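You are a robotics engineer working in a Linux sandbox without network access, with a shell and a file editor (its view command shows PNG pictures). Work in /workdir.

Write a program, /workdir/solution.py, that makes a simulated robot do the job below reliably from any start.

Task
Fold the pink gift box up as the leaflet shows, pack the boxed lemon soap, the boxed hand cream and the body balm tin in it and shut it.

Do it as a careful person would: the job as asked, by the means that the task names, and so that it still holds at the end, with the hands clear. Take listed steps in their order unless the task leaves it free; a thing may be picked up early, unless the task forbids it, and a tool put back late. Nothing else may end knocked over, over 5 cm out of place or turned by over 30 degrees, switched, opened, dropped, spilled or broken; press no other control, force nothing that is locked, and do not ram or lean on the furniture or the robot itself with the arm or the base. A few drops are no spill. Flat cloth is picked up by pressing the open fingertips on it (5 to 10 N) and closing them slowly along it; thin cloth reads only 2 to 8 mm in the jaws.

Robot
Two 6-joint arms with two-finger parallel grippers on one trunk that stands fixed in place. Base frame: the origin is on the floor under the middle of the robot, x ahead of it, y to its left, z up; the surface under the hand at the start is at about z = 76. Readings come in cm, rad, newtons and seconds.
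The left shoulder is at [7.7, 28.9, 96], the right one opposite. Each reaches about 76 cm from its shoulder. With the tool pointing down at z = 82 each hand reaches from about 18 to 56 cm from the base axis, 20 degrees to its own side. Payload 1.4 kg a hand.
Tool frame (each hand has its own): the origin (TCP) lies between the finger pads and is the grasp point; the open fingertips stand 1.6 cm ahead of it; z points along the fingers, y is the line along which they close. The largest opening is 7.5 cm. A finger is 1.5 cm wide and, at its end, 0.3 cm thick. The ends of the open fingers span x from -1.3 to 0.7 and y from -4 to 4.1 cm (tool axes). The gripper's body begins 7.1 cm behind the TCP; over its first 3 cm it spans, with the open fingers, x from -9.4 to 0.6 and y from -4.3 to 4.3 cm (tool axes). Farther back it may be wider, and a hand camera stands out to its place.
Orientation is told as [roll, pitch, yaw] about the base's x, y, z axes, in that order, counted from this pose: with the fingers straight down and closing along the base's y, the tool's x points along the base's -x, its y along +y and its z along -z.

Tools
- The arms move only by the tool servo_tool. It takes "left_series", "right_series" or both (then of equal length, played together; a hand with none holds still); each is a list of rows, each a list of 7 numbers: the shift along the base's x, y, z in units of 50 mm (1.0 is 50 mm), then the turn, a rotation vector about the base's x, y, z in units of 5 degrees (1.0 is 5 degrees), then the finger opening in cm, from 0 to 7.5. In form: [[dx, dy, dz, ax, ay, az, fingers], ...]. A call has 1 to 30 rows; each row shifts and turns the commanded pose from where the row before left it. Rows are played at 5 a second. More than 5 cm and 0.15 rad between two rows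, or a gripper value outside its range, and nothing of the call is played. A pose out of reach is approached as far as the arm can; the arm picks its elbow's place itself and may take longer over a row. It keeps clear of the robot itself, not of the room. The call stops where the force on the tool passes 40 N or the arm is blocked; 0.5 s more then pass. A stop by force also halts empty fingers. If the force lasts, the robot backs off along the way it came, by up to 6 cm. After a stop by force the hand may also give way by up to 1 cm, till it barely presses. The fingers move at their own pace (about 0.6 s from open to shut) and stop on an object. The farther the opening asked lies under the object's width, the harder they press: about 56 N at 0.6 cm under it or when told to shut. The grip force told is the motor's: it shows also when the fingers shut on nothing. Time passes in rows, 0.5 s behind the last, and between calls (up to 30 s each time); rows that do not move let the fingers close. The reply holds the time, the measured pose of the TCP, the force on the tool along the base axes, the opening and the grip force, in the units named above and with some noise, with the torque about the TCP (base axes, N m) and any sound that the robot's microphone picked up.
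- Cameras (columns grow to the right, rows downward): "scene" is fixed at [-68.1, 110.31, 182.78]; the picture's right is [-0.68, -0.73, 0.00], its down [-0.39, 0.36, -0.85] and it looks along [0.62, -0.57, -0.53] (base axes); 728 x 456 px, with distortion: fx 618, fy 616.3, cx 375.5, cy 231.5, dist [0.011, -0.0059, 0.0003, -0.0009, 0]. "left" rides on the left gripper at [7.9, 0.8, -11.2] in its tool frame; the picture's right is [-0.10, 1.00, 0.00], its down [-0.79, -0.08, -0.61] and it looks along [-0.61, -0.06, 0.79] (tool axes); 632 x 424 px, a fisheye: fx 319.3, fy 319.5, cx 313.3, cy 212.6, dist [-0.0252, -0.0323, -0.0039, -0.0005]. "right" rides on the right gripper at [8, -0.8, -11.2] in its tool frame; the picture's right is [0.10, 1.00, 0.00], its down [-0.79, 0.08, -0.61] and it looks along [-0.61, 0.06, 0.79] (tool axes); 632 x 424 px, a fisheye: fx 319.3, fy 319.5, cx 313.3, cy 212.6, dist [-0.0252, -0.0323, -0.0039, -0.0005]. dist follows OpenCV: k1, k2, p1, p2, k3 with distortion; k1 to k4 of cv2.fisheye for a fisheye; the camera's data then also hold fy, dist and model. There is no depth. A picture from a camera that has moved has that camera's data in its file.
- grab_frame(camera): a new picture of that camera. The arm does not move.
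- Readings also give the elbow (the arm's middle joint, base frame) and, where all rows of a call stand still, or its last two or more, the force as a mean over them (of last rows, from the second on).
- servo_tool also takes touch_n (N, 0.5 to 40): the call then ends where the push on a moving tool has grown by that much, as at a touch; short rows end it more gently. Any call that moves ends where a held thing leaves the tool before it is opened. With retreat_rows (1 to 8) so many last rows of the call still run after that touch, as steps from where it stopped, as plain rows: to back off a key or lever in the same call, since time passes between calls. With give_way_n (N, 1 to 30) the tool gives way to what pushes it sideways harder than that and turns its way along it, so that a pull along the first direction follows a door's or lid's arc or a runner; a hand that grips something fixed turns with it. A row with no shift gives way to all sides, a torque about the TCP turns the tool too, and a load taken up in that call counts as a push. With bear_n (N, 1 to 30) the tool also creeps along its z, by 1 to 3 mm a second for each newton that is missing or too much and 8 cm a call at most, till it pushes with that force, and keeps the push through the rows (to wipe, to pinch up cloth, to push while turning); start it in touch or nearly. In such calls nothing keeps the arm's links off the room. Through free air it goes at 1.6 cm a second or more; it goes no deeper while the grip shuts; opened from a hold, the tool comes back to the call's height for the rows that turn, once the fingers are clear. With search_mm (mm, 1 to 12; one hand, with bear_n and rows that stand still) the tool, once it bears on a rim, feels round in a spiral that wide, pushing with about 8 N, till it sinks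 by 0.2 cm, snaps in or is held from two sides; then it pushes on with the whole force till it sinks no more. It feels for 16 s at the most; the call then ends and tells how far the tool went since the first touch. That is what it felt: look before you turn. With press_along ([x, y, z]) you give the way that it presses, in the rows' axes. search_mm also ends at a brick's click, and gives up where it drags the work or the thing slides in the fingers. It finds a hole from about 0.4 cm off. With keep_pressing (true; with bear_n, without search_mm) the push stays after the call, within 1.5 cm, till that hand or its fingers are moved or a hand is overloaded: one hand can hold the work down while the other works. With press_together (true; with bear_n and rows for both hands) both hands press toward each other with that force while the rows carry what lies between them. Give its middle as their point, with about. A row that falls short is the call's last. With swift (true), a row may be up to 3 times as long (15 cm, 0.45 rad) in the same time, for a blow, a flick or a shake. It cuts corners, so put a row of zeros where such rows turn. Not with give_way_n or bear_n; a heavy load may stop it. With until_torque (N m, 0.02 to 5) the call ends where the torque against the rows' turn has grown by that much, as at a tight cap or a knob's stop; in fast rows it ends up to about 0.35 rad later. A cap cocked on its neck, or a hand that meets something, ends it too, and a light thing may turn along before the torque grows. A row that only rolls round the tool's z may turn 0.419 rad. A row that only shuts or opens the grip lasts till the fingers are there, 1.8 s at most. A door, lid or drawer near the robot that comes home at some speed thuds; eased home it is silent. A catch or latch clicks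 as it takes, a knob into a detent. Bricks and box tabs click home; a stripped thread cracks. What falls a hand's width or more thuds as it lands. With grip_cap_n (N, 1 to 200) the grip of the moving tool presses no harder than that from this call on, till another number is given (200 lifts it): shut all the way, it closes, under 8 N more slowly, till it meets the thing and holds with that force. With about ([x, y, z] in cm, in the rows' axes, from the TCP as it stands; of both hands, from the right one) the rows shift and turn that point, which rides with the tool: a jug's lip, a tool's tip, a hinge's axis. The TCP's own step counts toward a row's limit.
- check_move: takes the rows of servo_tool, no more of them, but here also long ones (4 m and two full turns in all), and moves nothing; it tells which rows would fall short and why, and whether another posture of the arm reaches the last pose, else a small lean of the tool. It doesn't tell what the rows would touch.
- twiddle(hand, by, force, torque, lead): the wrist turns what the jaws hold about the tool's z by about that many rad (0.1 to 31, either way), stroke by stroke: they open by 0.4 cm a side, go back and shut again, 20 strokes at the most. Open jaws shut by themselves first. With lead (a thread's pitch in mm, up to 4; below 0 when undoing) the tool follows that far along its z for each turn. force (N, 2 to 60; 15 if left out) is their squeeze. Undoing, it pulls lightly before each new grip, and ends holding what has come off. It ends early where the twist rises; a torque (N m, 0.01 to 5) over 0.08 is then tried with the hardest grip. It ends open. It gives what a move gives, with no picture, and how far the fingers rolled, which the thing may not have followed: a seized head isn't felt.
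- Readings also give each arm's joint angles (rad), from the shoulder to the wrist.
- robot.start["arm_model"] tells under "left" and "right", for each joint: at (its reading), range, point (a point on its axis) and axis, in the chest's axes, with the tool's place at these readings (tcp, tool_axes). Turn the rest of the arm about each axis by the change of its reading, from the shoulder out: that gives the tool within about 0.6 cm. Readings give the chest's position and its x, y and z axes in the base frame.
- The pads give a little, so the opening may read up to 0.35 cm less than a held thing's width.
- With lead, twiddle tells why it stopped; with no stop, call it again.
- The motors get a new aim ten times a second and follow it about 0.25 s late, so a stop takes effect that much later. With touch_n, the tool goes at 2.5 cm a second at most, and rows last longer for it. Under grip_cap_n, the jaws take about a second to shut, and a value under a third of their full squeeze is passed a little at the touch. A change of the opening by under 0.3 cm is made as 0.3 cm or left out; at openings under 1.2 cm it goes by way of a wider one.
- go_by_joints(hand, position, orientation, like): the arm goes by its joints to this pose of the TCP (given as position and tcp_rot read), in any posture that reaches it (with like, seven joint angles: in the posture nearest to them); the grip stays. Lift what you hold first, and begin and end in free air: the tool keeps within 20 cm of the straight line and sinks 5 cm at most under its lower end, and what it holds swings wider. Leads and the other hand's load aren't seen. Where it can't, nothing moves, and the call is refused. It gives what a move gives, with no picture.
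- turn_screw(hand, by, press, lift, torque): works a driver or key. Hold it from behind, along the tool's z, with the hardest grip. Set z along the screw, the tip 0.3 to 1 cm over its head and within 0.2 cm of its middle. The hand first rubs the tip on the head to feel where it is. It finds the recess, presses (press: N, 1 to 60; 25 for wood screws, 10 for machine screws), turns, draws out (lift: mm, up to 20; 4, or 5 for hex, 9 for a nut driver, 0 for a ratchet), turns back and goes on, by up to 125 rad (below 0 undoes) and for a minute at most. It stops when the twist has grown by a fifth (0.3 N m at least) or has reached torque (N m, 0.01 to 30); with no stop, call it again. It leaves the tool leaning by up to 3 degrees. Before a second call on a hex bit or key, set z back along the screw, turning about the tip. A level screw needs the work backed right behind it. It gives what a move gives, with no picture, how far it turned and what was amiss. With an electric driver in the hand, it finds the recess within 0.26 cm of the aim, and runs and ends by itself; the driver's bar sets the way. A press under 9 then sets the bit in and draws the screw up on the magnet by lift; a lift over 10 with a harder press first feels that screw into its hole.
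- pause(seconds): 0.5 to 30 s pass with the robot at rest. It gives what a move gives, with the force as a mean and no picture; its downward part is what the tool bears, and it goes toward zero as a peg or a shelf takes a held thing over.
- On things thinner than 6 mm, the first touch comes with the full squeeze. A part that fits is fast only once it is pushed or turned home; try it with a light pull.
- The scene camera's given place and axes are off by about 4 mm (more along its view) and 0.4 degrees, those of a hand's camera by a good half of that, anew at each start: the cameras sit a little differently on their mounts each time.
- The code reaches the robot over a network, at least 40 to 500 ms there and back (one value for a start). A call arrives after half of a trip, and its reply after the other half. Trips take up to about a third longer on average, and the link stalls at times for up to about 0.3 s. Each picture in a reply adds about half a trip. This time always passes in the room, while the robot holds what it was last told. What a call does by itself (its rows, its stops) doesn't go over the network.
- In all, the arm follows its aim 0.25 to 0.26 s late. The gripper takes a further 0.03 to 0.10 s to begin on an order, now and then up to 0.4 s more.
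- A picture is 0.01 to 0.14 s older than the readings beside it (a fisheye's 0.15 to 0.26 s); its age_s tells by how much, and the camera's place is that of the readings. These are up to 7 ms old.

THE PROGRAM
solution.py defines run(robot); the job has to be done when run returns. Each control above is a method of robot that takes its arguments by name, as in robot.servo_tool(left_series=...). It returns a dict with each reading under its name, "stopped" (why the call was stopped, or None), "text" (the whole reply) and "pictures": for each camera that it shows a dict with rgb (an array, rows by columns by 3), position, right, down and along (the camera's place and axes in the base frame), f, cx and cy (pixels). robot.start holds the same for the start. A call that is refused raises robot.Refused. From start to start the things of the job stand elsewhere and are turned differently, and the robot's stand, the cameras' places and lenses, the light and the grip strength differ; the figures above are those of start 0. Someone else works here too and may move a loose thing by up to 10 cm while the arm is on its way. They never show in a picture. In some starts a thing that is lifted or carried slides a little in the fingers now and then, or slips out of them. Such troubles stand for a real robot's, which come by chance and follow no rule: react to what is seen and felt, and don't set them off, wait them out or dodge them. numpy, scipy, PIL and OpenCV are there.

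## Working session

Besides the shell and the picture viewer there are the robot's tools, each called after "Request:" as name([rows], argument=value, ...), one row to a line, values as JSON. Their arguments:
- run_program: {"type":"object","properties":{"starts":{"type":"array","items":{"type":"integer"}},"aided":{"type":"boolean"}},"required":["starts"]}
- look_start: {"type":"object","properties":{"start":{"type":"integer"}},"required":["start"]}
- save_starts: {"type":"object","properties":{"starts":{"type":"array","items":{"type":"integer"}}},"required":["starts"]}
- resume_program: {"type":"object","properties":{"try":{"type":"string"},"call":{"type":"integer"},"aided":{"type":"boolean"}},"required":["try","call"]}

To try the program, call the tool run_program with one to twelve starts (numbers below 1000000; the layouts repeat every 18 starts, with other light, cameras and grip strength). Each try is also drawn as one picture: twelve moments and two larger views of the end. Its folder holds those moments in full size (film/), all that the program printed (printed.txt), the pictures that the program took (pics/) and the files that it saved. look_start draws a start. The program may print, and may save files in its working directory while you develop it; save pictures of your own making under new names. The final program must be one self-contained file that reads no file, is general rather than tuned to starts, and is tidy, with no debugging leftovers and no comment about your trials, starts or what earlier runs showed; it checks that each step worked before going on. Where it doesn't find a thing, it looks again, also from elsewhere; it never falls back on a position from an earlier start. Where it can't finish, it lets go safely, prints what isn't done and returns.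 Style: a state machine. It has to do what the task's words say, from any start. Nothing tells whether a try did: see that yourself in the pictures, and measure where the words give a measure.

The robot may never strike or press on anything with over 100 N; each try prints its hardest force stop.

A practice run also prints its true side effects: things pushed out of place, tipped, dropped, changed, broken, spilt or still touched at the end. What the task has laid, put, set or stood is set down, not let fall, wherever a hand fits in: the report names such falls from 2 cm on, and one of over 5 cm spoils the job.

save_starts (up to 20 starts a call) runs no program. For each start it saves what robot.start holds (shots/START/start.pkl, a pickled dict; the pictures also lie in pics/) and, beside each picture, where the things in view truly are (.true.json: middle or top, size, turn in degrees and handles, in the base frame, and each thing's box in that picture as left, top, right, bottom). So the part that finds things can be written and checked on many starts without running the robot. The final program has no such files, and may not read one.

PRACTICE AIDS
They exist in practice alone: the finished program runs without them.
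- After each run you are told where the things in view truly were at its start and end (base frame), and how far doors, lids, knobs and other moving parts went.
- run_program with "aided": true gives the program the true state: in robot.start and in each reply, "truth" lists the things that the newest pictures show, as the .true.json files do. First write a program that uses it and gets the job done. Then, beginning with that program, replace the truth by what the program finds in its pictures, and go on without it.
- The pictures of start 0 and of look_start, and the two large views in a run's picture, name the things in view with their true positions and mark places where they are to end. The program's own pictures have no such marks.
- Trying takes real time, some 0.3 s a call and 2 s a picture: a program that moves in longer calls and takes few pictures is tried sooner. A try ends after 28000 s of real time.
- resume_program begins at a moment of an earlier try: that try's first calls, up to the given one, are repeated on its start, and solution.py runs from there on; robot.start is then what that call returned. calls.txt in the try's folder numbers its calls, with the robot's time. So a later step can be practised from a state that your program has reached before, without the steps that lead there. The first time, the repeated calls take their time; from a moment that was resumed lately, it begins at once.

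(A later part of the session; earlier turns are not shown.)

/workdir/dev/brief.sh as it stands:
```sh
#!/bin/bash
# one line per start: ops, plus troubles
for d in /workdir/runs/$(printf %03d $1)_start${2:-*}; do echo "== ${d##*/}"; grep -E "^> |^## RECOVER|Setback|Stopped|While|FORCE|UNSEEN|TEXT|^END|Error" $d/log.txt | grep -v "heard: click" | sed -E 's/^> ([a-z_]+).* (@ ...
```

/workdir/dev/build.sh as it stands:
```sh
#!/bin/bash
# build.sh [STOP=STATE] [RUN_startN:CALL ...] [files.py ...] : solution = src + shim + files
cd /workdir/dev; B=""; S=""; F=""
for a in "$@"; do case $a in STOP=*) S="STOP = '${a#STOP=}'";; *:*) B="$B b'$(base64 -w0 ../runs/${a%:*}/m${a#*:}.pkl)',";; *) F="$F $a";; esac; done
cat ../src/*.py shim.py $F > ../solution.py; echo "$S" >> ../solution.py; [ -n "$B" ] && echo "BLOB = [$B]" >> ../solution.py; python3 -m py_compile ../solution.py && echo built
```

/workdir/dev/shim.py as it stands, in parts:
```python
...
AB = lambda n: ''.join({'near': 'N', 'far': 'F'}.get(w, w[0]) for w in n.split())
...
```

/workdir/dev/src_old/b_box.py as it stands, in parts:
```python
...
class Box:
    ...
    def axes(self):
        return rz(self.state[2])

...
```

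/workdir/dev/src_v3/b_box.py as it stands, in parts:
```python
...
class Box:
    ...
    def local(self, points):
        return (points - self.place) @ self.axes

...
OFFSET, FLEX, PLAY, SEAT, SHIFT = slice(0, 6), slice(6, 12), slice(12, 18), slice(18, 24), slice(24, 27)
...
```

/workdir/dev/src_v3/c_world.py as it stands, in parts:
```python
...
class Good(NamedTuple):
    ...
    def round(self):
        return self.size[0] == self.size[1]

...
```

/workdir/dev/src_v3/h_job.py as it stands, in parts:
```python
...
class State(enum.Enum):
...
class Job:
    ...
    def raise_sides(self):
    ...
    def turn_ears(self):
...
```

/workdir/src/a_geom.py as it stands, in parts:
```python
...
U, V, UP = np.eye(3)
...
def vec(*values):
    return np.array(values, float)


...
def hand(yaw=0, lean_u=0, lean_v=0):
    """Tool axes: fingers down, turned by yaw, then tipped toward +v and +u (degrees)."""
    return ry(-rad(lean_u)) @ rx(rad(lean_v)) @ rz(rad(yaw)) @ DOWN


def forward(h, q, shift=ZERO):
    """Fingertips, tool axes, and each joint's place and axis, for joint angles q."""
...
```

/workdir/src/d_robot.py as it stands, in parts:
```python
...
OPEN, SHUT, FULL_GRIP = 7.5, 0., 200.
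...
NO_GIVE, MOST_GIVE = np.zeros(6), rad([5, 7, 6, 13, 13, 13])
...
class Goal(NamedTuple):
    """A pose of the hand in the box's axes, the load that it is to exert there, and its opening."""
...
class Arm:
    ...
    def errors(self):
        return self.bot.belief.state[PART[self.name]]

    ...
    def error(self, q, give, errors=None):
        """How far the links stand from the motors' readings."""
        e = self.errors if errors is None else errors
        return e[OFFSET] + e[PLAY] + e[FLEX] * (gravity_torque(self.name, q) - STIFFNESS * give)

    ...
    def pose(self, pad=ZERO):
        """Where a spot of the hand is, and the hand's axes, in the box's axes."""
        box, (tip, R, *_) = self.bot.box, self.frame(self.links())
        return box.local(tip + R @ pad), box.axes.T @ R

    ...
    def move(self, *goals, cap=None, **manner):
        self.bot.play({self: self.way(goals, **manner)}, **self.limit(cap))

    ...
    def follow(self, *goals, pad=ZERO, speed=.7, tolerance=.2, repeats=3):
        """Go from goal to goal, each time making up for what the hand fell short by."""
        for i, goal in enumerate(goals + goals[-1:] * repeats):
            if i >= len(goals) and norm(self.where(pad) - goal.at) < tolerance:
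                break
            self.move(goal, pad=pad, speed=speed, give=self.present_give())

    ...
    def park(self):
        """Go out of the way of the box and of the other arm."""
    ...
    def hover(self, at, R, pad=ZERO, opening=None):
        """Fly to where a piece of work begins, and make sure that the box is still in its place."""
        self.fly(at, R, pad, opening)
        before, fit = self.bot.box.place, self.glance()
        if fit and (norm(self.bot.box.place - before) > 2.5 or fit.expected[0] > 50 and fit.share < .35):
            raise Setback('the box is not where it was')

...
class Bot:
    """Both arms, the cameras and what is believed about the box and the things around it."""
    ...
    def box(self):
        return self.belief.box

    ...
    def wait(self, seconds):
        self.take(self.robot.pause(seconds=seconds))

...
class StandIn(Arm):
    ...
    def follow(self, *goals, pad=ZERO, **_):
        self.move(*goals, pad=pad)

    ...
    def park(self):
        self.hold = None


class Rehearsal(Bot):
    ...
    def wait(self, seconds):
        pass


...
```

Request:
run_program(starts=[65,67,68,69,70,71], aided=true)

```text
start 65: the program ran to its end; ended at 1134 s after 569 calls; force stops 1, the hardest at 40 N; side effects: none; picture: runs/083_start65/film.png
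truly, at the start (base frame, cm): pink gift box middle [30.2, -13.5, 76.1], turned -169.0 degrees; boxed lemon soap middle [53.9, 2.3, 78.3], turned -89.0 degrees; pink gift box inside top [30.2, -13.7, 76.3], turned -169.0 degrees; boxed hand cream middle [53.7, -11.7, 78.3], turned -89.0 degrees; body balm tin middle [53.5, -24.2, 78.2], turned -91.0 degrees; pink gift box wall top middle [27.6, 0.3, 76.1], turned to -0.0 degrees (shut 90.0, open 0.0); pink gift box inner wall middle [27.0, 3.1, 76.1], turned to -0.0 degrees (shut 90.0, open 0.0); pink gift box front wall middle [28.1, -2.5, 76.1], turned to -0.0 degrees (shut 90.0, open 0.0); pink gift box right front ear middle [16.6, -4.7, 76.1], turned to -0.0 degrees (shut 90.0, open 0.0); pink gift box left front ear middle [39.6, -0.3, 76.1], turned to -0.0 degrees (shut 90.0, open 0.0); pink gift box back wall middle [32.3, -24.6, 76.1], turned to -0.0 degrees (shut 90.0, open 0.0); pink gift box right back ear middle [20.8, -26.7, 76.1], turned to 0.0 degrees (shut 90.0, open 0.0); pink gift box lid middle [34.3, -35.1, 76.1], turned to 0.0 degrees (shut 90.0, open 0.0); pink gift box right lid wing middle [23.9, -37.4, 76.1], turned to 0.0 degrees (shut 90.0, open 0.0); pink gift box right side middle [18.7, -15.7, 76.1], turned to 0.0 degrees (shut 90.0, open 0.0); pink gift box left side middle [41.7, -11.3, 76.1], turned to 0.0 degrees (shut 90.0, open 0.0)
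truly, at the end (base frame, cm): pink gift box middle [33.3, -8.1, 76.1], turned 178.0 degrees; pink gift box right front ear middle [27.4, 0.5, 78.7], turned to 89.6 degrees (shut 90.0, open 0.0); pink gift box wall top middle [33.7, 0.3, 81.3], turned to 85.9 degrees (shut 90.0, open 0.0); gift box leaflet middle [37.8, 42.2, 89.3], turned -75.0 degrees; pink gift box back wall middle [33.0, -16.8, 78.7], turned to 89.2 degrees (shut 90.0, open 0.0); pink gift box front wall middle [33.7, 0.6, 78.7], turned to 89.4 degrees (shut 90.0, open 0.0); pink gift box right back ear middle [26.7, -16.2, 78.7], turned to 89.6 degrees (shut 90.0, open 0.0); pink gift box inner wall middle [33.6, -0.1, 78.8], turned to 93.3 degrees (shut 90.0, open 0.0); pink gift box lid middle [33.3, -8.7, 81.0], turned to 92.3 degrees (shut 90.0, open 0.0); pink gift box right side middle [24.2, -7.7, 78.7], turned to 89.4 degrees (shut 90.0, open 0.0); pink gift box right lid wing middle [24.6, -8.0, 79.1], turned to 89.0 degrees (shut 90.0, open 0.0); pink gift box left side middle [42.5, -8.5, 78.7], turned to 89.4 degrees (shut 90.0, open 0.0); eye pencil middle [61.9, -16.8, 83.5], turned -89.0 degrees; gift board middle [53.7, -10.3, 76.5], turned -91.0 degrees; lip crayon middle [64.4, -16.7, 82.7], turned -91.0 degrees; blusher brush middle [66.4, -17.1, 83.3], turned -89.0 degrees
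truly, parts that move: pink gift box wall top turns from 90 (shut) to 0 (open) degrees: -0 at the start, -0 to 87.7 on the way, 85.9 at the end; pink gift box inner wall turns from 90 (shut) to 0 (open) degrees: -0 at the start, -0 to 126.2 on the way, 93.3 at the end; pink gift box front wall turns from 90 (shut) to 0 (open) degrees: -0 at the start, -0.5 to 90.5 on the way, 89.4 at the end; pink gift box right front ear turns from 90 (shut) to 0 (open) degrees: -0 at the start, -8.8 to 151.6 on the way, 89.6 at the end; pink gift box left front ear turns from 90 (shut) to 0 (open) degrees: -0 at the start, -24.8 to 142.9 on the way, 89.6 at the end; pink gift box back wall turns from 90 (shut) to 0 (open) degrees: -0 at the start, -0.1 to 90.5 on the way, 89.2 at the end; pink gift box right back ear turns from 90 (shut) to 0 (open) degrees: 0 at the start, -8.8 to 149.5 on the way, 89.6 at the end; pink gift box lid turns from 90 (shut) to 0 (open) degrees: 0 at the start, -1.2 to 92.3 on the way, 92.3 at the end

start 67: the program ran to its end; ended at 1115 s after 512 calls; force stops 0; side effects: none; picture: runs/083_start67/film.png
truly, at the start (base frame, cm): pink gift box middle [31.8, 6.3, 76.1], turned 156.0 degrees; boxed lemon soap middle [56.9, 12.6, 78.3], turned -93.0 degrees; pink gift box inside top [31.8, 6.1, 76.3], turned 156.0 degrees; boxed hand cream middle [55.8, -1.4, 78.3], turned -93.0 degrees; body balm tin middle [54.8, -13.8, 78.2], turned -95.0 degrees; pink gift box wall top middle [37.7, 19.1, 76.1], turned to -0.0 degrees (shut 90.0, open 0.0); pink gift box front wall middle [36.5, 16.5, 76.1], turned to -0.0 degrees (shut 90.0, open 0.0); pink gift box inner wall middle [38.9, 21.7, 76.1], turned to -0.0 degrees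 (shut 90.0, open 0.0); pink gift box left back ear middle [37.8, -8.7, 76.1], turned to 0.0 degrees (shut 90.0, open 0.0); pink gift box left lid wing middle [32.3, -18.4, 76.1], turned to 0.0 degrees (shut 90.0, open 0.0); pink gift box back wall middle [27.2, -3.9, 76.1], turned to -0.0 degrees (shut 90.0, open 0.0); pink gift box right front ear middle [25.8, 21.4, 76.1], turned to -0.0 degrees (shut 90.0, open 0.0); pink gift box lid middle [22.7, -13.7, 76.1], turned to -0.0 degrees (shut 90.0, open 0.0); pink gift box right side middle [21.2, 11.2, 76.1], turned to 0.0 degrees (shut 90.0, open 0.0); pink gift box left front ear middle [47.1, 11.7, 76.1], turned to -0.0 degrees (shut 90.0, open 0.0); pink gift box left side middle [42.5, 1.4, 76.1], turned to -0.0 degrees (shut 90.0, open 0.0)
truly, at the end (base frame, cm): pink gift box middle [32.7, -2.1, 76.1], turned -180.0 degrees; pink gift box wall top middle [32.6, 6.2, 81.3], turned to 85.4 degrees (shut 90.0, open 0.0); pink gift box right front ear middle [26.4, 6.2, 78.7], turned to 89.6 degrees (shut 90.0, open 0.0); pink gift box front wall middle [32.6, 6.6, 78.7], turned to 89.5 degrees (shut 90.0, open 0.0); pink gift box inner wall middle [32.7, 5.8, 78.8], turned to 93.8 degrees (shut 90.0, open 0.0); pink gift box lid flap middle [32.7, 5.4, 78.8], turned to 86.7 degrees (shut 90.0, open 0.0); pink gift box right side middle [23.5, -2.2, 78.7], turned to 89.8 degrees (shut 90.0, open 0.0); pink gift box right lid wing middle [23.9, -2.5, 79.1], turned to 88.9 degrees (shut 90.0, open 0.0); pink gift box lid middle [32.7, -2.8, 81.1], turned to 93.2 degrees (shut 90.0, open 0.0); pink gift box back wall middle [32.7, -10.9, 78.7], turned to 88.1 degrees (shut 90.0, open 0.0); pink gift box right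 back ear middle [26.4, -10.5, 78.7], turned to 89.5 degrees (shut 90.0, open 0.0); pink gift box left side middle [41.9, -2.1, 78.7], turned to 89.4 degrees (shut 90.0, open 0.0); gift box leaflet middle [43.0, 47.9, 89.3], turned -91.0 degrees; gift board middle [55.9, 0.1, 76.5], turned -95.0 degrees
truly, parts that move: pink gift box wall top turns from 90 (shut) to 0 (open) degrees: -0 at the start, -0.1 to 87.7 on the way, 85.4 at the end; pink gift box front wall turns from 90 (shut) to 0 (open) degrees: -0 at the start, -0.1 to 91.1 on the way, 89.5 at the end; pink gift box inner wall turns from 90 (shut) to 0 (open) degrees: -0 at the start, -0 to 126.9 on the way, 93.8 at the end; pink gift box left back ear turns from 90 (shut) to 0 (open) degrees: 0 at the start, -19.7 to 150.4 on the way, 89.5 at the end; pink gift box left lid wing turns from 90 (shut) to 0 (open) degrees: 0 at the start, -0.1 to 154.7 on the way, 89.9 at the end; pink gift box back wall turns from 90 (shut) to 0 (open) degrees: -0 at the start, -2 to 90.5 on the way, 88.1 at the end; pink gift box right front ear turns from 90 (shut) to 0 (open) degrees: -0 at the start, -18.3 to 150.3 on the way, 89.6 at the end; pink gift box lid turns from 90 (shut) to 0 (open) degrees: -0 at the start, -1.7 to 93.2 on the way, 93.2 at the end

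start 68: the program ran to its end; ended at 1204 s after 538 calls; force stops 0; side effects: none; picture: runs/083_start68/film.png
truly, at the start (base frame, cm): pink gift box middle [39.0, -9.6, 76.1], turned 170.0 degrees; boxed lemon soap middle [61.9, 11.3, 78.3], turned -91.0 degrees; pink gift box inside top [38.9, -9.8, 76.3], turned 170.0 degrees; boxed hand cream middle [61.1, -2.7, 78.3], turned -91.0 degrees; body balm tin middle [60.5, -15.2, 78.2], turned -93.0 degrees; gift box leaflet middle [44.6, 47.3, 89.3], turned -102.0 degrees; pink gift box back wall middle [36.9, -20.7, 76.1], turned to -0.0 degrees (shut 90.0, open 0.0); pink gift box right back ear middle [25.4, -18.5, 76.1], turned to 0.0 degrees (shut 90.0, open 0.0); pink gift box lid middle [35.0, -31.2, 76.1], turned to 0.0 degrees (shut 90.0, open 0.0); pink gift box right lid wing middle [24.4, -29.6, 76.1], turned to 0.0 degrees (shut 90.0, open 0.0); pink gift box right side middle [27.4, -7.5, 76.1], turned to 0.0 degrees (shut 90.0, open 0.0); pink gift box left back ear middle [48.4, -22.8, 76.1], turned to 0.0 degrees (shut 90.0, open 0.0); pink gift box left lid wing middle [45.4, -33.5, 76.1], turned to 0.0 degrees (shut 90.0, open 0.0); pink gift box lid flap middle [33.1, -41.3, 76.1], turned to 0.0 degrees (shut 90.0, open 0.0); pink gift box left side middle [50.5, -11.8, 76.1], turned to 0.0 degrees (shut 90.0, open 0.0); pink gift box front wall middle [41.0, 1.4, 76.1], turned to -0.0 degrees (shut 90.0, open 0.0)
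truly, at the end (base frame, cm): pink gift box middle [32.6, -1.8, 76.1], turned 178.0 degrees; pink gift box wall top middle [32.8, 6.5, 81.3], turned to 84.8 degrees (shut 90.0, open 0.0); pink gift box right front ear middle [26.6, 6.7, 78.7], turned to 89.6 degrees (shut 90.0, open 0.0); pink gift box front wall middle [32.8, 6.8, 78.7], turned to 89.5 degrees (shut 90.0, open 0.0); pink gift box inner wall middle [32.8, 6.1, 78.8], turned to 94.3 degrees (shut 90.0, open 0.0); pink gift box right side middle [23.4, -1.5, 78.7], turned to 89.5 degrees (shut 90.0, open 0.0); pink gift box right lid wing middle [23.8, -1.8, 78.9], turned to 89.4 degrees (shut 90.0, open 0.0); pink gift box lid middle [32.5, -2.4, 80.9], turned to 92.7 degrees (shut 90.0, open 0.0); pink gift box back wall middle [32.3, -10.5, 78.7], turned to 89.6 degrees (shut 90.0, open 0.0); pink gift box left lid wing middle [41.2, -2.4, 78.9], turned to 90.2 degrees (shut 90.0, open 0.0); pink gift box right back ear middle [26.0, -10.0, 78.7], turned to 89.6 degrees (shut 90.0, open 0.0); pink gift box left side middle [41.7, -2.1, 78.7], turned to 89.5 degrees (shut 90.0, open 0.0); gift box leaflet middle [44.6, 47.3, 89.3], turned -102.0 degrees
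truly, parts that move: pink gift box back wall turns from 90 (shut) to 0 (open) degrees: -0 at the start, -2 to 90.5 on the way, 89.6 at the end; pink gift box right back ear turns from 90 (shut) to 0 (open) degrees: 0 at the start, -16.4 to 149.5 on the way, 89.6 at the end; pink gift box lid turns from 90 (shut) to 0 (open) degrees: 0 at the start, -1.4 to 92.7 on the way, 92.7 at the end; pink gift box right lid wing turns from 90 (shut) to 0 (open) degrees: 0 at the start, 0 to 153.7 on the way, 89.4 at the end; pink gift box right side turns from 90 (shut) to 0 (open) degrees: 0 at the start, 0 to 142.1 on the way, 89.5 at the end; pink gift box left back ear turns from 90 (shut) to 0 (open) degrees: 0 at the start, -16.3 to 149.8 on the way, 89.6 at the end; pink gift box left lid wing turns from 90 (shut) to 0 (open) degrees: 0 at the start, -0.3 to 155.2 on the way, 90.2 at the end; pink gift box lid flap turns from 90 (shut) to 0 (open) degrees: 0 at the start, -13.9 to 123.9 on the way, 87.5 at the end

start 69: the program ran to its end; ended at 1104 s after 560 calls; force stops 0; side effects: none; picture: runs/083_start69/film.png
truly, at the start (base frame, cm): pink gift box middle [35.4, 8.5, 76.1], turned 168.0 degrees; boxed lemon soap middle [57.7, 16.4, 78.3], turned -92.0 degrees; pink gift box inside top [35.3, 8.4, 76.3], turned 168.0 degrees; boxed hand cream middle [56.7, 2.4, 78.3], turned -92.0 degrees; body balm tin middle [55.9, -10.1, 78.2], turned -94.0 degrees; pink gift box front wall middle [37.7, 19.5, 76.1], turned to -0.0 degrees (shut 90.0, open 0.0); pink gift box wall top middle [38.2, 22.3, 76.1], turned to -0.0 degrees (shut 90.0, open 0.0); pink gift box back wall middle [33.1, -2.5, 76.1], turned to -0.0 degrees (shut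 90.0, open 0.0); pink gift box inner wall middle [38.8, 25.1, 76.1], turned to -0.0 degrees (shut 90.0, open 0.0); pink gift box right back ear middle [21.7, 0.0, 76.1], turned to 0.0 degrees (shut 90.0, open 0.0); pink gift box lid middle [30.9, -13.0, 76.1], turned to 0.0 degrees (shut 90.0, open 0.0); pink gift box right lid wing middle [20.4, -11.1, 76.1], turned to 0.0 degrees (shut 90.0, open 0.0); pink gift box right front ear middle [26.2, 21.9, 76.1], turned to -0.0 degrees (shut 90.0, open 0.0); pink gift box right side middle [23.9, 10.9, 76.1], turned to 0.0 degrees (shut 90.0, open 0.0); pink gift box left front ear middle [49.1, 17.2, 76.1], turned to -0.0 degrees (shut 90.0, open 0.0); pink gift box lid flap middle [28.9, -23.0, 76.1], turned to 0.0 degrees (shut 90.0, open 0.0)
truly, at the end (base frame, cm): pink gift box middle [33.4, -2.3, 76.1], turned -180.0 degrees; pink gift box wall top middle [33.3, 6.0, 81.3], turned to 85.3 degrees (shut 90.0, open 0.0); pink gift box right front ear middle [27.1, 6.0, 78.7], turned to 89.6 degrees (shut 90.0, open 0.0); pink gift box front wall middle [33.3, 6.4, 78.7], turned to 89.5 degrees (shut 90.0, open 0.0); pink gift box inner wall middle [33.3, 5.7, 78.8], turned to 93.9 degrees (shut 90.0, open 0.0); pink gift box lid flap middle [33.3, 5.3, 78.8], turned to 88.6 degrees (shut 90.0, open 0.0); pink gift box right lid wing middle [24.6, -2.6, 79.1], turned to 88.7 degrees (shut 90.0, open 0.0); pink gift box right side middle [24.2, -2.4, 78.7], turned to 89.8 degrees (shut 90.0, open 0.0); pink gift box lid middle [33.4, -2.8, 81.1], turned to 91.5 degrees (shut 90.0, open 0.0); pink gift box back wall middle [33.4, -11.0, 78.7], turned to 89.5 degrees (shut 90.0, open 0.0); pink gift box right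 back ear middle [27.1, -10.7, 78.7], turned to 89.6 degrees (shut 90.0, open 0.0); pink gift box left lid wing middle [42.1, -2.5, 79.1], turned to 89.6 degrees (shut 90.0, open 0.0); pink gift box left side middle [42.5, -2.2, 78.7], turned to 89.3 degrees (shut 90.0, open 0.0); gift box leaflet middle [40.6, 53.9, 89.3], turned -97.0 degrees; gift board middle [56.8, 3.9, 76.5], turned -94.0 degrees; rubber mallet middle [63.0, -43.5, 78.9], turned 2.0 degrees
truly, parts that move: pink gift box front wall turns from 90 (shut) to 0 (open) degrees: -0 at the start, -0.1 to 90.9 on the way, 89.5 at the end; pink gift box wall top turns from 90 (shut) to 0 (open) degrees: -0 at the start, -0 to 87.7 on the way, 85.3 at the end; pink gift box back wall turns from 90 (shut) to 0 (open) degrees: -0 at the start, -2 to 90.5 on the way, 89.5 at the end; pink gift box inner wall turns from 90 (shut) to 0 (open) degrees: -0 at the start, -0 to 127 on the way, 93.9 at the end; pink gift box right back ear turns from 90 (shut) to 0 (open) degrees: 0 at the start, -16.2 to 150 on the way, 89.6 at the end; pink gift box lid turns from 90 (shut) to 0 (open) degrees: 0 at the start, -1.3 to 91.5 on the way, 91.5 at the end; pink gift box right lid wing turns from 90 (shut) to 0 (open) degrees: 0 at the start, 0 to 152.9 on the way, 88.7 at the end; pink gift box right front ear turns from 90 (shut) to 0 (open) degrees: -0 at the start, -16.2 to 150.4 on the way, 89.6 at the end

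start 70: the program ran to its end; ended at 1068 s after 585 calls; force stops 1, the hardest at 40 N; side effects: none; picture: runs/083_start70/film.png
truly, at the start (base frame, cm): pink gift box middle [29.8, -14.9, 76.1], turned -159.0 degrees; boxed lemon soap middle [56.6, 7.1, 78.3], turned -85.0 degrees; pink gift box inside top [29.9, -15.1, 76.3], turned -159.0 degrees; boxed hand cream middle [57.4, -6.8, 78.3], turned -85.0 degrees; body balm tin middle [58.1, -19.3, 78.2], turned -87.0 degrees; gift box leaflet middle [45.3, 37.7, 89.3], turned -85.0 degrees; pink gift box back wall middle [33.8, -25.5, 76.1], turned to -0.0 degrees (shut 90.0, open 0.0); pink gift box lid middle [37.5, -35.5, 76.1], turned to 0.0 degrees (shut 90.0, open 0.0); pink gift box right back ear middle [22.8, -29.5, 76.1], turned to 0.0 degrees (shut 90.0, open 0.0); pink gift box left back ear middle [44.7, -21.3, 76.1], turned to 0.0 degrees (shut 90.0, open 0.0); pink gift box right lid wing middle [27.6, -39.5, 76.1], turned to 0.0 degrees (shut 90.0, open 0.0); pink gift box left lid wing middle [47.6, -32.0, 76.1], turned to 0.0 degrees (shut 90.0, open 0.0); pink gift box right side middle [18.8, -19.0, 76.1], turned to 0.0 degrees (shut 90.0, open 0.0); pink gift box left side middle [40.8, -10.8, 76.1], turned to 0.0 degrees (shut 90.0, open 0.0); pink gift box lid flap middle [41.1, -45.1, 76.1], turned to 0.0 degrees (shut 90.0, open 0.0); pink gift box front wall middle [25.9, -4.4, 76.1], turned to -0.0 degrees (shut 90.0, open 0.0)
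truly, at the end (base frame, cm): pink gift box wall top middle [32.7, 2.4, 81.3], turned to 81.0 degrees (shut 90.0, open 0.0); pink gift box right front ear middle [26.5, 2.2, 78.7], turned to 89.6 degrees (shut 90.0, open 0.0); pink gift box front wall middle [32.7, 2.8, 78.7], turned to 89.5 degrees (shut 90.0, open 0.0); pink gift box inner wall middle [32.8, 2.1, 78.8], turned to 98.1 degrees (shut 90.0, open 0.0); gift box leaflet middle [45.3, 37.7, 89.3], turned -85.0 degrees; pink gift box back wall middle [33.4, -14.6, 78.7], turned to 89.9 degrees (shut 90.0, open 0.0); pink gift box right back ear middle [27.1, -14.5, 78.7], turned to 89.6 degrees (shut 90.0, open 0.0); pink gift box right side middle [23.9, -6.3, 78.7], turned to 89.4 degrees (shut 90.0, open 0.0); pink gift box right lid wing middle [24.4, -6.5, 79.0], turned to 89.0 degrees (shut 90.0, open 0.0); pink gift box lid middle [33.1, -6.4, 81.0], turned to 91.8 degrees (shut 90.0, open 0.0); pink gift box left lid wing middle [41.8, -5.8, 79.0], turned to 89.7 degrees (shut 90.0, open 0.0); pink gift box left side middle [42.2, -5.5, 78.7], turned to 89.4 degrees (shut 90.0, open 0.0); eye pencil middle [66.9, -16.8, 83.5], turned -89.0 degrees
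truly, parts that move: pink gift box back wall turns from 90 (shut) to 0 (open) degrees: -0 at the start, -2.1 to 90.5 on the way, 89.9 at the end; pink gift box lid turns from 90 (shut) to 0 (open) degrees: 0 at the start, -0.9 to 91.8 on the way, 91.8 at the end; pink gift box right back ear turns from 90 (shut) to 0 (open) degrees: 0 at the start, -17.3 to 150.1 on the way, 89.6 at the end; pink gift box left back ear turns from 90 (shut) to 0 (open) degrees: 0 at the start, -29.8 to 147.3 on the way, 89.6 at the end; pink gift box right lid wing turns from 90 (shut) to 0 (open) degrees: 0 at the start, 0 to 153.9 on the way, 89 at the end; pink gift box left lid wing turns from 90 (shut) to 0 (open) degrees: 0 at the start, 0 to 155.3 on the way, 89.7 at the end; pink gift box right side turns from 90 (shut) to 0 (open) degrees: 0 at the start, 0 to 142.5 on the way, 89.4 at the end; pink gift box left side turns from 90 (shut) to 0 (open) degrees: 0 at the start, 0 to 147.3 on the way, 89.4 at the end

start 71: the program ran to its end; ended at 1214 s after 571 calls; force stops 0; side effects: none; picture: runs/083_start71/film.png
truly, at the start (base frame, cm): pink gift box middle [38.4, -7.7, 76.1], turned -173.0 degrees; boxed lemon soap middle [59.6, -1.6, 78.3], turned -79.0 degrees; pink gift box inside top [38.4, -7.8, 76.3], turned -173.0 degrees; boxed hand cream middle [61.8, -15.4, 78.3], turned -79.0 degrees; body balm tin middle [63.9, -27.7, 78.2], turned -81.0 degrees; pink gift box right front ear middle [25.5, 2.2, 76.1], turned to -0.0 degrees (shut 90.0, open 0.0); pink gift box inner wall middle [36.4, 9.2, 76.1], turned to -0.0 degrees (shut 90.0, open 0.0); pink gift box wall top middle [36.7, 6.4, 76.1], turned to -0.0 degrees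 (shut 90.0, open 0.0); pink gift box front wall middle [37.1, 3.5, 76.1], turned to -0.0 degrees (shut 90.0, open 0.0); pink gift box right back ear middle [28.1, -20.1, 76.1], turned to 0.0 degrees (shut 90.0, open 0.0); pink gift box back wall middle [39.7, -18.8, 76.1], turned to -0.0 degrees (shut 90.0, open 0.0); pink gift box right lid wing middle [30.4, -31.0, 76.1], turned to 0.0 degrees (shut 90.0, open 0.0); pink gift box lid middle [40.9, -29.4, 76.1], turned to 0.0 degrees (shut 90.0, open 0.0); pink gift box right side middle [26.7, -9.0, 76.1], turned to 0.0 degrees (shut 90.0, open 0.0); pink gift box left back ear middle [51.3, -17.4, 76.1], turned to 0.0 degrees (shut 90.0, open 0.0); pink gift box lid flap middle [42.1, -39.6, 76.1], turned to 0.0 degrees (shut 90.0, open 0.0)
truly, at the end (base frame, cm): pink gift box middle [33.0, -6.2, 76.1], turned -177.0 degrees; pink gift box wall top middle [32.6, 2.2, 81.3], turned to 83.5 degrees (shut 90.0, open 0.0); pink gift box right front ear middle [26.4, 1.8, 78.7], turned to 89.6 degrees (shut 90.0, open 0.0); pink gift box front wall middle [32.6, 2.5, 78.7], turned to 89.5 degrees (shut 90.0, open 0.0); pink gift box inner wall middle [32.6, 1.8, 78.8], turned to 95.6 degrees (shut 90.0, open 0.0); pink gift box back wall middle [33.4, -14.9, 78.7], turned to 89.5 degrees (shut 90.0, open 0.0); pink gift box right back ear middle [27.1, -14.8, 78.7], turned to 89.6 degrees (shut 90.0, open 0.0); pink gift box right side middle [23.8, -6.6, 78.7], turned to 89.7 degrees (shut 90.0, open 0.0); pink gift box right lid wing middle [24.3, -6.9, 79.0], turned to 89.0 degrees (shut 90.0, open 0.0); pink gift box lid middle [33.0, -6.7, 81.0], turned to 92.0 degrees (shut 90.0, open 0.0); gift box leaflet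 middle [47.4, 42.1, 89.3], turned -96.0 degrees; pink gift box left lid wing middle [41.7, -6.0, 79.0], turned to 89.9 degrees (shut 90.0, open 0.0); pink gift box left side middle [42.2, -5.7, 78.7], turned to 89.4 degrees (shut 90.0, open 0.0); gift board middle [61.6, -13.9, 76.5], turned -81.0 degrees
truly, parts that move: pink gift box right front ear turns from 90 (shut) to 0 (open) degrees: -0 at the start, -22.7 to 152.5 on the way, 89.6 at the end; pink gift box inner wall turns from 90 (shut) to 0 (open) degrees: -0 at the start, -0 to 127.4 on the way, 95.6 at the end; pink gift box wall top turns from 90 (shut) to 0 (open) degrees: -0 at the start, -0.1 to 85.1 on the way, 83.5 at the end; pink gift box front wall turns from 90 (shut) to 0 (open) degrees: -0 at the start, -0.1 to 90.7 on the way, 89.5 at the end; pink gift box right back ear turns from 90 (shut) to 0 (open) degrees: 0 at the start, -22.7 to 150 on the way, 89.6 at the end; pink gift box back wall turns from 90 (shut) to 0 (open) degrees: -0 at the start, -2.1 to 90.5 on the way, 89.5 at the end; pink gift box right lid wing turns from 90 (shut) to 0 (open) degrees: 0 at the start, -0.6 to 153.1 on the way, 89 at the end; pink gift box lid turns from 90 (shut) to 0 (open) degrees: 0 at the start, -1.6 to 92 on the way, 92 at the end
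```

```bash
cd /workdir/dev; ./brief.sh 83 | cut -c1-260 | awk '!seen[$0]++'; for d in ../runs/08[23]_*; do echo -n "$d "; grep "  good" $d/log.txt | tail -40 | awk '{k=$2; last[k]=$0} END{for(k in last) printf "%s | ", last[k]}' | sed 's/  good //g; s/  */ /g' | cut -c1-250; echo; done
```

```text
== 083_start65
drag@16 lo_farS@24 lo_farS@39 liftS@54 creaseS@76 carry@87 lo_nearS@101 liftS@121 creaseS@143 ear@154 
     TEXT 164 stopped in row 3 (right hand): the force on the tool passed its limit at 40 [0.2, 0.0] [1. 1.]
   Setback: stopped in row 3 (right hand): the force on the tool passed its limit at 40 N (the readings are from after the stop); the commanded pose is now the measured one.
   ## RECOVER @164 t321 bw1 Fs85? Ffe-10? Fbe-10 Ns87 Nfe32 Nbe-1 Nw1 [36.6 -6.1 -3. ] [0.2, 0.0]
ear@177 
     ? Nfe 0/9 sd8.0 55/88 UNSEEN
carry@198 ear@213 
     ? Ffe 5/15 sd0.9 95/83 UNSEEN
ear@233 ear@252 carry@266 loF@280 carry@302 prefoldF@316 rollF@335 
     TEXT 353 stopped in row 4 (left hand): the held thing left the tool; the commanded p [2.8, 0.0] [1. 2.]
clickF@359 level@372 carry@381 raise_lid@393 hold@393 hold@407 wing@411 wing@426 hold@440 flap@446 pack@464 pack@483 pack@502 carry@518 shut_lid@530 lid_stays_shut@563 
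   END DONE calls 569 sim 1134 real 1014 fw89 wt86 iw93 bw89 l92 f88 Fs89? Ffe90 Fbe90 Fw90? Ns89 Nfe90? Nbe90 Nw89?
== 083_start67
drag@16 drag@24 lo_farS@32 lo_farS@45 liftS@58 creaseS@79 carry@90 lo_nearS@104 liftS@123 creaseS@145 carry@156 ear@171 ear@188 ear@202 ear@221 loF@234 carry@257 prefoldF@271 rollF@291 clickF@314 level@327 carry@337 raise_lid@351 hold@351 hold@365 wing@370 win
   END DONE calls 512 sim 1115 real 997 fw90 wt85 iw94 bw88 l93 f87 Fs89? Ffe90 Fbe90 Fw90? Ns90 Nfe90 Nbe90 Nw89
== 083_start68
drag@16 lo_farS@24 lo_farS@38 liftS@51 creaseS@72 carry@83 lo_nearS@97 liftS@116 creaseS@138 carry@149 ear@163 ear@181 ear@195 ear@213 loF@227 prefoldF@251 rollF@271 clickF@293 level@306 carry@317 raise_lid@330 hold@330 hold@344 wing@349 wing@363 hold@378 flap
     TEXT 410 stopped in row 3 (right hand): the held thing left the tool; the commanded  [4.0, 1.43] [1. 1.]
   Setback: stopped in row 3 (right hand): the held thing left the tool; the commanded pose is now the measured one.
   ## RECOVER @410 t928 fw89? wt86? iw93? bw40? f57? Fs89 Ffe90? Fbe87? Fw90? Ns90? Nfe90? Nbe87? Nw90? [32.9 -1.9 -3. ] [4.0, 1.43]
pack@425 pack@442 pack@463 pack@481 shut_lid@497 lid_stays_shut@532 
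   END DONE calls 538 sim 1204 real 1016 fw90 wt85 iw94 bw90 l93 f88 Fs90? Ffe90 Fbe90 Fw90? Ns90 Nfe90 Nbe90? Nw89
== 083_start69
drag@16 drag@25 lo_farS@34 lo_farS@47 liftS@62 creaseS@84 carry@95 lo_nearS@110 liftS@129 creaseS@150 carry@161 ear@176 ear@193 
     ? Ffe 1/15 sd2.2 69/87 UNSEEN
     ? Ffe 4/10 sd1.2 84/87 UNSEEN
ear@210 ear@229 carry@243 loF@258 carry@281 prefoldF@296 rollF@318 clickF@340 level@353 carry@363 raise_lid@377 hold@377 hold@391 wing@396 wing@411 wing@424 
   Setback: the fingers missed the far wing.
   ## RECOVER @429 t848 fw89 wt87 iw93 bw39 f-7 Fs89? Ffe90 Fbe87? Fw90 Ns90 Nfe90 Nbe87 Nw89? [ 34.4  -2.5 -36. ] [0.22, 0.0]
hold@442 flap@452 pack@470 pack@487 pack@507 shut_lid@523 lid_stays_shut@554 
   END DONE calls 560 sim 1104 real 1028 fw90 wt85 iw94 bw90 l92 f89 Fs89? Ffe90 Fbe90? Fw90? Ns90 Nfe90 Nbe90 Nw89
== 083_start70
drag@16 lo_farS@24 
     TEXT 36 stopped in row 5 (right hand): the force on the tool passed its limit at 40 [7.5, 6.12] [1. 0.]
   Setback: stopped in row 5 (right hand): the force on the tool passed its limit at 40 N (the readings are from after the stop); the commanded pose is now the measured one.
   ## RECOVER @36 t78 Fs9 [31.6 -7.3 19. ] [7.5, 6.12]
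lo_farS@47 liftS@63 drag@85 creaseS@95 carry@111 lo_nearS@126 liftS@145 creaseS@166 
     ? Ns 4/8 sd1.7 83/83 UNSEEN
carry@179 ear@194 ear@211 ear@225 ear@243 carry@257 loF@273 carry@295 prefoldF@308 rollF@329 clickF@351 level@364 carry@373 raise_lid@386 hold@386 hold@400 wing@405 wing@419 hold@434 flap@440 pack@459 pack@478 pack@496 pack@516 carry@534 shut_lid@549 lid_stays
   END DONE calls 585 sim 1068 real 961 fw90 wt81 iw98 bw90 l92 f88 Fs89? Ffe90? Fbe90 Fw90 Ns89 Nfe90? Nbe90 Nw89
== 083_start71
drag@16 lo_farS@24 lo_farS@39 liftS@52 creaseS@74 carry@85 lo_nearS@100 liftS@119 creaseS@140 carry@151 ear@166 ear@183 ear@198 ear@216 carry@230 loF@245 prefoldF@268 rollF@289 clickF@311 level@324 carry@333 raise_lid@346 hold@346 hold@360 wing@364 wing@379 ho
   Setback: the body balm tin is not in the fingers.
   ## RECOVER @469 t1014 fw90 wt85 iw94 bw40 f58 Fs89 Ffe90? Fbe87 Fw90 Ns90? Nfe90 Nbe87? Nw89? [32.9 -1.7 -2. ] [4.0, 0.0]
pack@486 pack@503 carry@520 shut_lid@533 lid_stays_shut@565 
   END DONE calls 571 sim 1214 real 1074 fw90 wt84 iw96 bw90 l92? f88 Fs89? Ffe90 Fbe90 Fw90? Ns90 Nfe90 Nbe90 Nw89
../runs/082_start54 body balm tin [29.9 2.6 76.3 -0.3] [30.0, 2.2, 77.5] -118.0 0 | hand cream [37.4 -1.4 76.2 84.1] [37.4, -1.9, 77.6] -96.0 0 | lemon soap [30.4 -4.9 76.3 -4.8] [30.1, -5.3, 77.6] 174.0 0 | 

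../runs/082_start56 body balm tin [30.4 1. 76.2 -2.6] [30.4, 1.2, 77.5] 11.0 0 | hand cream [38.2 -2.4 76.2 86.6] [38.2, -2.4, 77.6] -93.0 0 | lemon soap [30.7 -5.9 76. -2.6] [30.2, -5.8, 77.6] 177.0 0 | 

../runs/082_start57 body balm tin [29.6 1.9 76.2 0.3] [29.8, 1.9, 77.5] -52.0 0 | hand cream [37.3 -2.3 76.1 86.8] [37.4, -2.3, 77.6] 87.0 0 | lemon soap [30.3 -5.6 76.1 -2.4] [30.1, -5.5, 77.6] -3.0 0 | 

../runs/082_start59 body balm tin [29.6 1.4 76.2 0.7] [30.0, 1.7, 77.5] 91.0 0 | hand cream [37.4 -2.3 76.2 87.6] [37.5, -2.1, 77.6] 87.0 0 | lemon soap [30.5 -5.6 76.3 -1.7] [30.6, -5.2, 77.6] 178.0 0 | 

../runs/082_start60 body balm tin [30.5 1.5 76.2 2.7] [30.8, 1.7, 77.5] -52.0 0 | hand cream [38.5 -2.2 76.2 87.4] [38.5, -2.2, 77.6] 87.0 0 | lemon soap [31.5 -5.8 76.2 -1.8] [31.3, -5.6, 77.6] 177.0 0 | 

../runs/082_start62 body balm tin [29.6 1.6 76.3 -5.3] [29.8, 1.4, 77.5] 61.0 0 | hand cream [37.7 -2.5 76.2 87.7] [37.7, -2.4, 77.6] 88.0 0 | lemon soap [30.6 -5.5 76.2 -3.2] [30.3, -5.3, 77.6] 177.0 0 | 

../runs/083_start65 body balm tin [29.9 0.8 76.2 0.5] [30.2, 1.1, 77.5] 101.0 0 | hand cream [37.6 -2.3 76.1 87.1] [37.7, -2.3, 77.6] 87.0 0 | lemon soap [30.7 -6.1 76. -2.1] [30.3, -5.8, 77.6] -4.0 0 | 

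../runs/083_start67 body balm tin [29.9 1.3 76.2 0.7] [29.9, 1.5, 77.5] 84.0 0 | hand cream [37.6 -1.9 76. 88.1] [37.5, -2.3, 77.6] -92.0 0 | lemon soap [30.1 -5.8 76.1 -1.9] [29.8, -5.7, 77.6] 177.0 0 | 

../runs/083_start68 body balm tin [30.3 1.6 76.3 -4.7] [30.4, 1.7, 77.5] -21.0 0 | hand cream [37.8 -2.1 76.1 86.8] [37.8, -2.0, 77.6] 86.0 0 | lemon soap [30.5 -5.7 76.1 -4.1] [30.0, -5.2, 77.6] 175.0 0 | 

../runs/083_start69 body balm tin [30.5 2.3 76.3 2.5] [30.5, 1.8, 77.5] -22.0 0 | hand cream [38.2 -2.2 76.1 87.3] [38.4, -2.5, 77.6] 88.0 0 | lemon soap [30.8 -5.3 76.1 -3. ] [30.6, -5.7, 77.6] 177.0 0 | 

../runs/083_start70 body balm tin [30. 1.7 76.3 -5.7] [30.4, 2.0, 77.5] 88.0 0 | hand cream [37.7 -1.4 76.2 84.8] [37.8, -1.3, 77.6] 85.0 0 | lemon soap [30.5 -5.4 76.1 -1.1] [30.3, -5.2, 77.6] 177.0 0 | 

../runs/083_start71 body balm tin [30.3 2. 76.3 0.6] [30.4, 2.0, 77.5] 95.0 0 | hand cream [37.9 -2. 76.2 87.6] [37.7, -2.0, 77.6] 88.0 0 | lemon soap [30.1 -5.7 76.2 -1.8] [30.1, -5.7, 77.6] -2.0 0 | 
```

```bash
cd /workdir/runs; for d in 08[023]_*; do echo -n "$d clicks $(grep -c 'heard.*click' $d/log.txt) $(grep 'heard' $d/log.txt | sed 's/  TEXT//; s/heard//' | tr '\n' ' ' | cut -c1-110) :: "; grep -A60 "> click_front" $d/log.txt | grep "^  =" | head -3 | grep -o "wt[0-9]*?* iw[0-9]*" | tr '\n' ','; grep END $d/log.txt | grep -o "wt[0-9]*?* iw[0-9]*"; done; grep -A22 "TEXT 410" 083_start68/log.txt | cut -c1-150;  grep -B4 -A18 "tin is not in" 083_start71/log.txt | cut -c1-150
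```

```text
080_start37 clicks 1  337 : click, click  :: wt81 iw98,wt81 iw98,wt86 iw93,wt86 iw94
080_start40 clicks 1  326 : click, click  :: wt79 iw100,wt79 iw100,wt83 iw96,wt82 iw97
080_start43 clicks 1  320 : click, click  :: wt80 iw99,wt80 iw99,wt86 iw93,wt85 iw94
080_start45 clicks 1  364 : click, click  :: wt81 iw98,wt81 iw98,wt86 iw93,wt84 iw95
080_start46 clicks 1  329 : click, click  :: wt79 iw100,wt79 iw100,wt83 iw96,wt81 iw98
080_start48 clicks 1  334 : click, click  :: wt79 iw100,wt79 iw100,wt84 iw96,wt82 iw97
082_start54 clicks 1  324 : click, click  :: wt80 iw100,wt80 iw100,wt86 iw94,wt84 iw95
082_start56 clicks 1  350 : click, click  :: wt79 iw100,wt79 iw100,wt86 iw94,wt86 iw94
082_start57 clicks 1  329 : click, click  :: wt80 iw99,wt80 iw99,wt87 iw92,wt86 iw94
082_start59 clicks 1  316 : click, click  :: wt80 iw99,wt80 iw99,wt86 iw93,wt85 iw94
082_start60 clicks 1  327 : click, click  :: wt81 iw98,wt81 iw98,wt87 iw92,wt86 iw94
082_start62 clicks 1  306 : click, click  :: wt80 iw99,wt80 iw99,wt85 iw95,wt83 iw96
083_start65 clicks 1  367 : click, click  :: wt82 iw97,wt82 iw97,wt87 iw92,wt86 iw93
083_start67 clicks 1  322 : click, click  :: wt81 iw98,wt81 iw98,wt87 iw92,wt85 iw94
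083_start68 clicks 1  301 : click, click  :: wt79 iw100,wt79 iw100,wt87 iw92,wt85 iw94
083_start69 clicks 1  349 : click, click  :: wt79 iw100,wt79 iw100,wt87 iw92,wt85 iw94
083_start70 clicks 1  360 : click, click  :: wt79 iw100,wt79 iw100,wt83 iw97,wt81 iw98
083_start71 clicks 1  320 : click, click  :: wt80 iw99,wt80 iw99,wt85 iw94,wt84 iw96
  TEXT 410 stopped in row 3 (right hand): the held thing left the tool; the commanded  [4.0, 1.43] [1. 1.]
Setback: stopped in row 3 (right hand): the held thing left the tool; the commanded pose is now the measured one.
## RECOVER @410 t928 fw89? wt86? iw93? bw40? f57? Fs89 Ffe90? Fbe87? Fw90? Ns90? Nfe90? Nbe87? Nw90? [32.9 -1.9 -3. ] [4.0, 1.43]
  look@416 l 196/228 s1 e[ 0.2 -0.2 -0.6] wt75/86 Fs92/89 Nfe82/90
  look@419 r 174/201 s2 e[ 0.1 -0.1 -0.5] wt75/86 Nw94/90
## PACK @419 t955 fw89 wt86 iw93 bw40 f57? Fs89 Ffe90? Fbe87 Fw90 Ns90 Nfe90? Nbe87 Nw90 [32.9 -1.9 -3. ] []
  good hand cream None [60.3, -3.4, 78.3] -91.0 0
  look@423 r 116/142 s3 e[ 0.1 -0.2 -0.6] wt75/86 Nw94/90
  good hand cream [60.4 -3.8 76.8 89.5] [60.3, -3.4, 78.3] -91.0 0
  look@425 r 99/123 s4 e[ 0.1 -0.2 -0.5] 
  good hand cream [60.3 -3.8 76.8 88.1] [60.3, -3.4, 78.3] -91.0 0
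> pack_good hand cream @425 t969
  look@432 r 65/87 s2 e[ 0.  -0.2 -0.5] wt75/86 iw96/93 Nfe81/90 Nw94/90
  = fw89 wt86 iw93 bw40 f57 Fs89 Ffe90? Fbe87 Fw90 Ns90? Nfe90 Nbe87? Nw90 [32.9 -1.9 -3. ]
  look@440 r 68/90 s4 e[ 0.  -0.2 -0.5] wt75/86 Nfe81/90 Nw94/90
  good hand cream [ 45.2 -26.9  76.   86.7] [45.4, -26.7, 77.3] -93.0 0
  look@442 r 63/67 s2 e[ 0.  -0.2 -0.5] wt75/86 Nfe81/90 Nw94/90
  good hand cream [ 45.3 -26.8  76.   86.9] [45.4, -26.7, 77.3] -93.0 0
> pack_good hand cream @442 t998
  look@450 r 73/122 s9 e[ 0.1 -0.2  1.4] wt75/86 Nfe81/90
  = fw89 wt86 iw93 bw38 f57? Fs89 Ffe90 Fbe87 Fw90 Ns90 Nfe90 Nbe87 Nw90? [32.8 -1.8 -5. ]
  look@458 r 85/103 s2 e[ 0.1 -0.2  1.3] wt75/86 iw96/93 Nfe81/90
  good hand cream [37.8 -2.1 76.1 86.8] [37.8, -2.0, 77.6] 86.0 0
  good body balm tin [ 47.8 -26.9  76.3  -5. ] [47.8, -27.0, 77.2] 67.0 0
  look@465 r 49/115 s2 BAD e[ 0.  -0.1 -0.2] wt73/85
  good body balm tin [ 47.9 -27.2  76.2  -2.2] [47.8, -27.0, 77.2] 67.0 0
> pack_good body balm tin @465 t1004
Setback: the body balm tin is not in the fingers.
## RECOVER @469 t1014 fw90 wt85 iw94 bw40 f58 Fs89 Ffe90? Fbe87 Fw90 Ns90? Nfe90 Nbe87? Nw89? [32.9 -1.7 -2. ] [4.0, 0.0]
  look@478 l 218/237 s1 e[ 0.1  0.1 -0.8] wt73/85
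  look@481 r 172/187 s2 e[ 0.1  0.1 -0.8] wt73/85
## PACK @481 t1042 fw90 wt85 iw94 bw40 f58? Fs89 Ffe90 Fbe87 Fw90 Ns90 Nfe90? Nbe87 Nw89? [32.9 -1.7 -2. ] []
  look@483 r 56/116 s10 BAD e[ 0.1  0.1 -0.8] wt73/85
  good body balm tin [ 46.8 -32.9  76.2  -2.2] [46.8, -32.4, 77.2] 67.0 0
  look@486 r 0/0 s0 BAD e[ 0.1  0.1 -0.8] wt73/85
  good body balm tin [ 46.9 -32.5  76.1  -1.7] [46.8, -32.4, 77.2] 67.0 0
> pack_good body balm tin @486 t1059
  look@494 r 122/139 s5 e[ 0.1  0.2 -0.7] wt73/85
  = fw90 wt85 iw94 bw40 f58? Fs89 Ffe90 Fbe87 Fw90? Ns90 Nfe90 Nbe87 Nw89 [32.9 -1.7 -3. ]
  look@501 r 122/135 s8 e[0.1 0.1 0.3] wt73/85
  good body balm tin [30.3  2.  76.3  0.6] [30.4, 2.0, 77.5] 95.0 0
  look@503 r 114/130 s10 e[0.2 0.1 0.4] 
  good lemon soap [ 60.1  -1.2  77.  100.5] [59.6, -1.6, 78.3] -79.0 0
> pack_good lemon soap @503 t1089
  look@512 r 141/185 s3 e[0.2 0.1 0.3] wt73/85
  = fw90 wt85 iw94 bw40 f58? Fs89 Ffe90? Fbe87 Fw90? Ns90 Nfe90 Nbe87 Nw89 [32.9 -1.7 -3. ]
```

```bash
cd /workdir/dev; export OMP_NUM_THREADS=1; cat > e43.py <<'E'
_play = Bot.play
def play(self, ways, **o):
    try: _play(self, ways, **o)
    finally:
        T = self.robot.T; s = f'  {self.robot.n}'
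        for arm in self.arms:
            if arm in ways or arm.hold:
                at, R = arm.pose(); tip = forward(arm.name, arm.order + arm.error(arm.joints, NO_GIVE), arm.errors[SHIFT])[0]
                s += f" | {arm.name[0]} {at.round(1)} lead {(self.box.local(tip) - at).round(1)} F {(self.box.axes.T @ arm.force).round().astype(int)} g{arm.width:.1f}"
        print(s, ' '.join(f"{AB(n)}{T[n]['now']:.1f}" for n in WATCH))
Bot.play = play
def main(job):
    global WATCH
    bot = job.bot
    if job.state is State.FRONT_WALL:
        WATCH = ['wall top', 'inner wall', 'front wall']
        arm, R = bot.left, hand(-90)
        bot.right.park()
        arm.hover(vec(0, 8, 9), R, opening=SHUT)
        for v, f, dwell in ((8, 28, 0), (8, 28, 4), (7.7, 24, 0), (8.3, 24, 0), (7.4, 24, 0)):
            print('VARIANT', v, f, dwell)
            arm.follow(Goal(vec(0, v, 6.2), R))
            arm.move(Goal(vec(0, v, 5.3), R, -f * UP), speed=.5)
            if dwell: bot.wait(dwell)
            arm.move(Goal(vec(0, v, 8), R))
    elif job.state is State.EARS:
        WATCH = ['near front ear']
        job.turn_ears()
    else:
        WATCH = ['far side']
        job.raise_sides()
E
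./build.sh 083_start65:154 083_start70:24 083_start70:364 e43.py
```

```text
built
```

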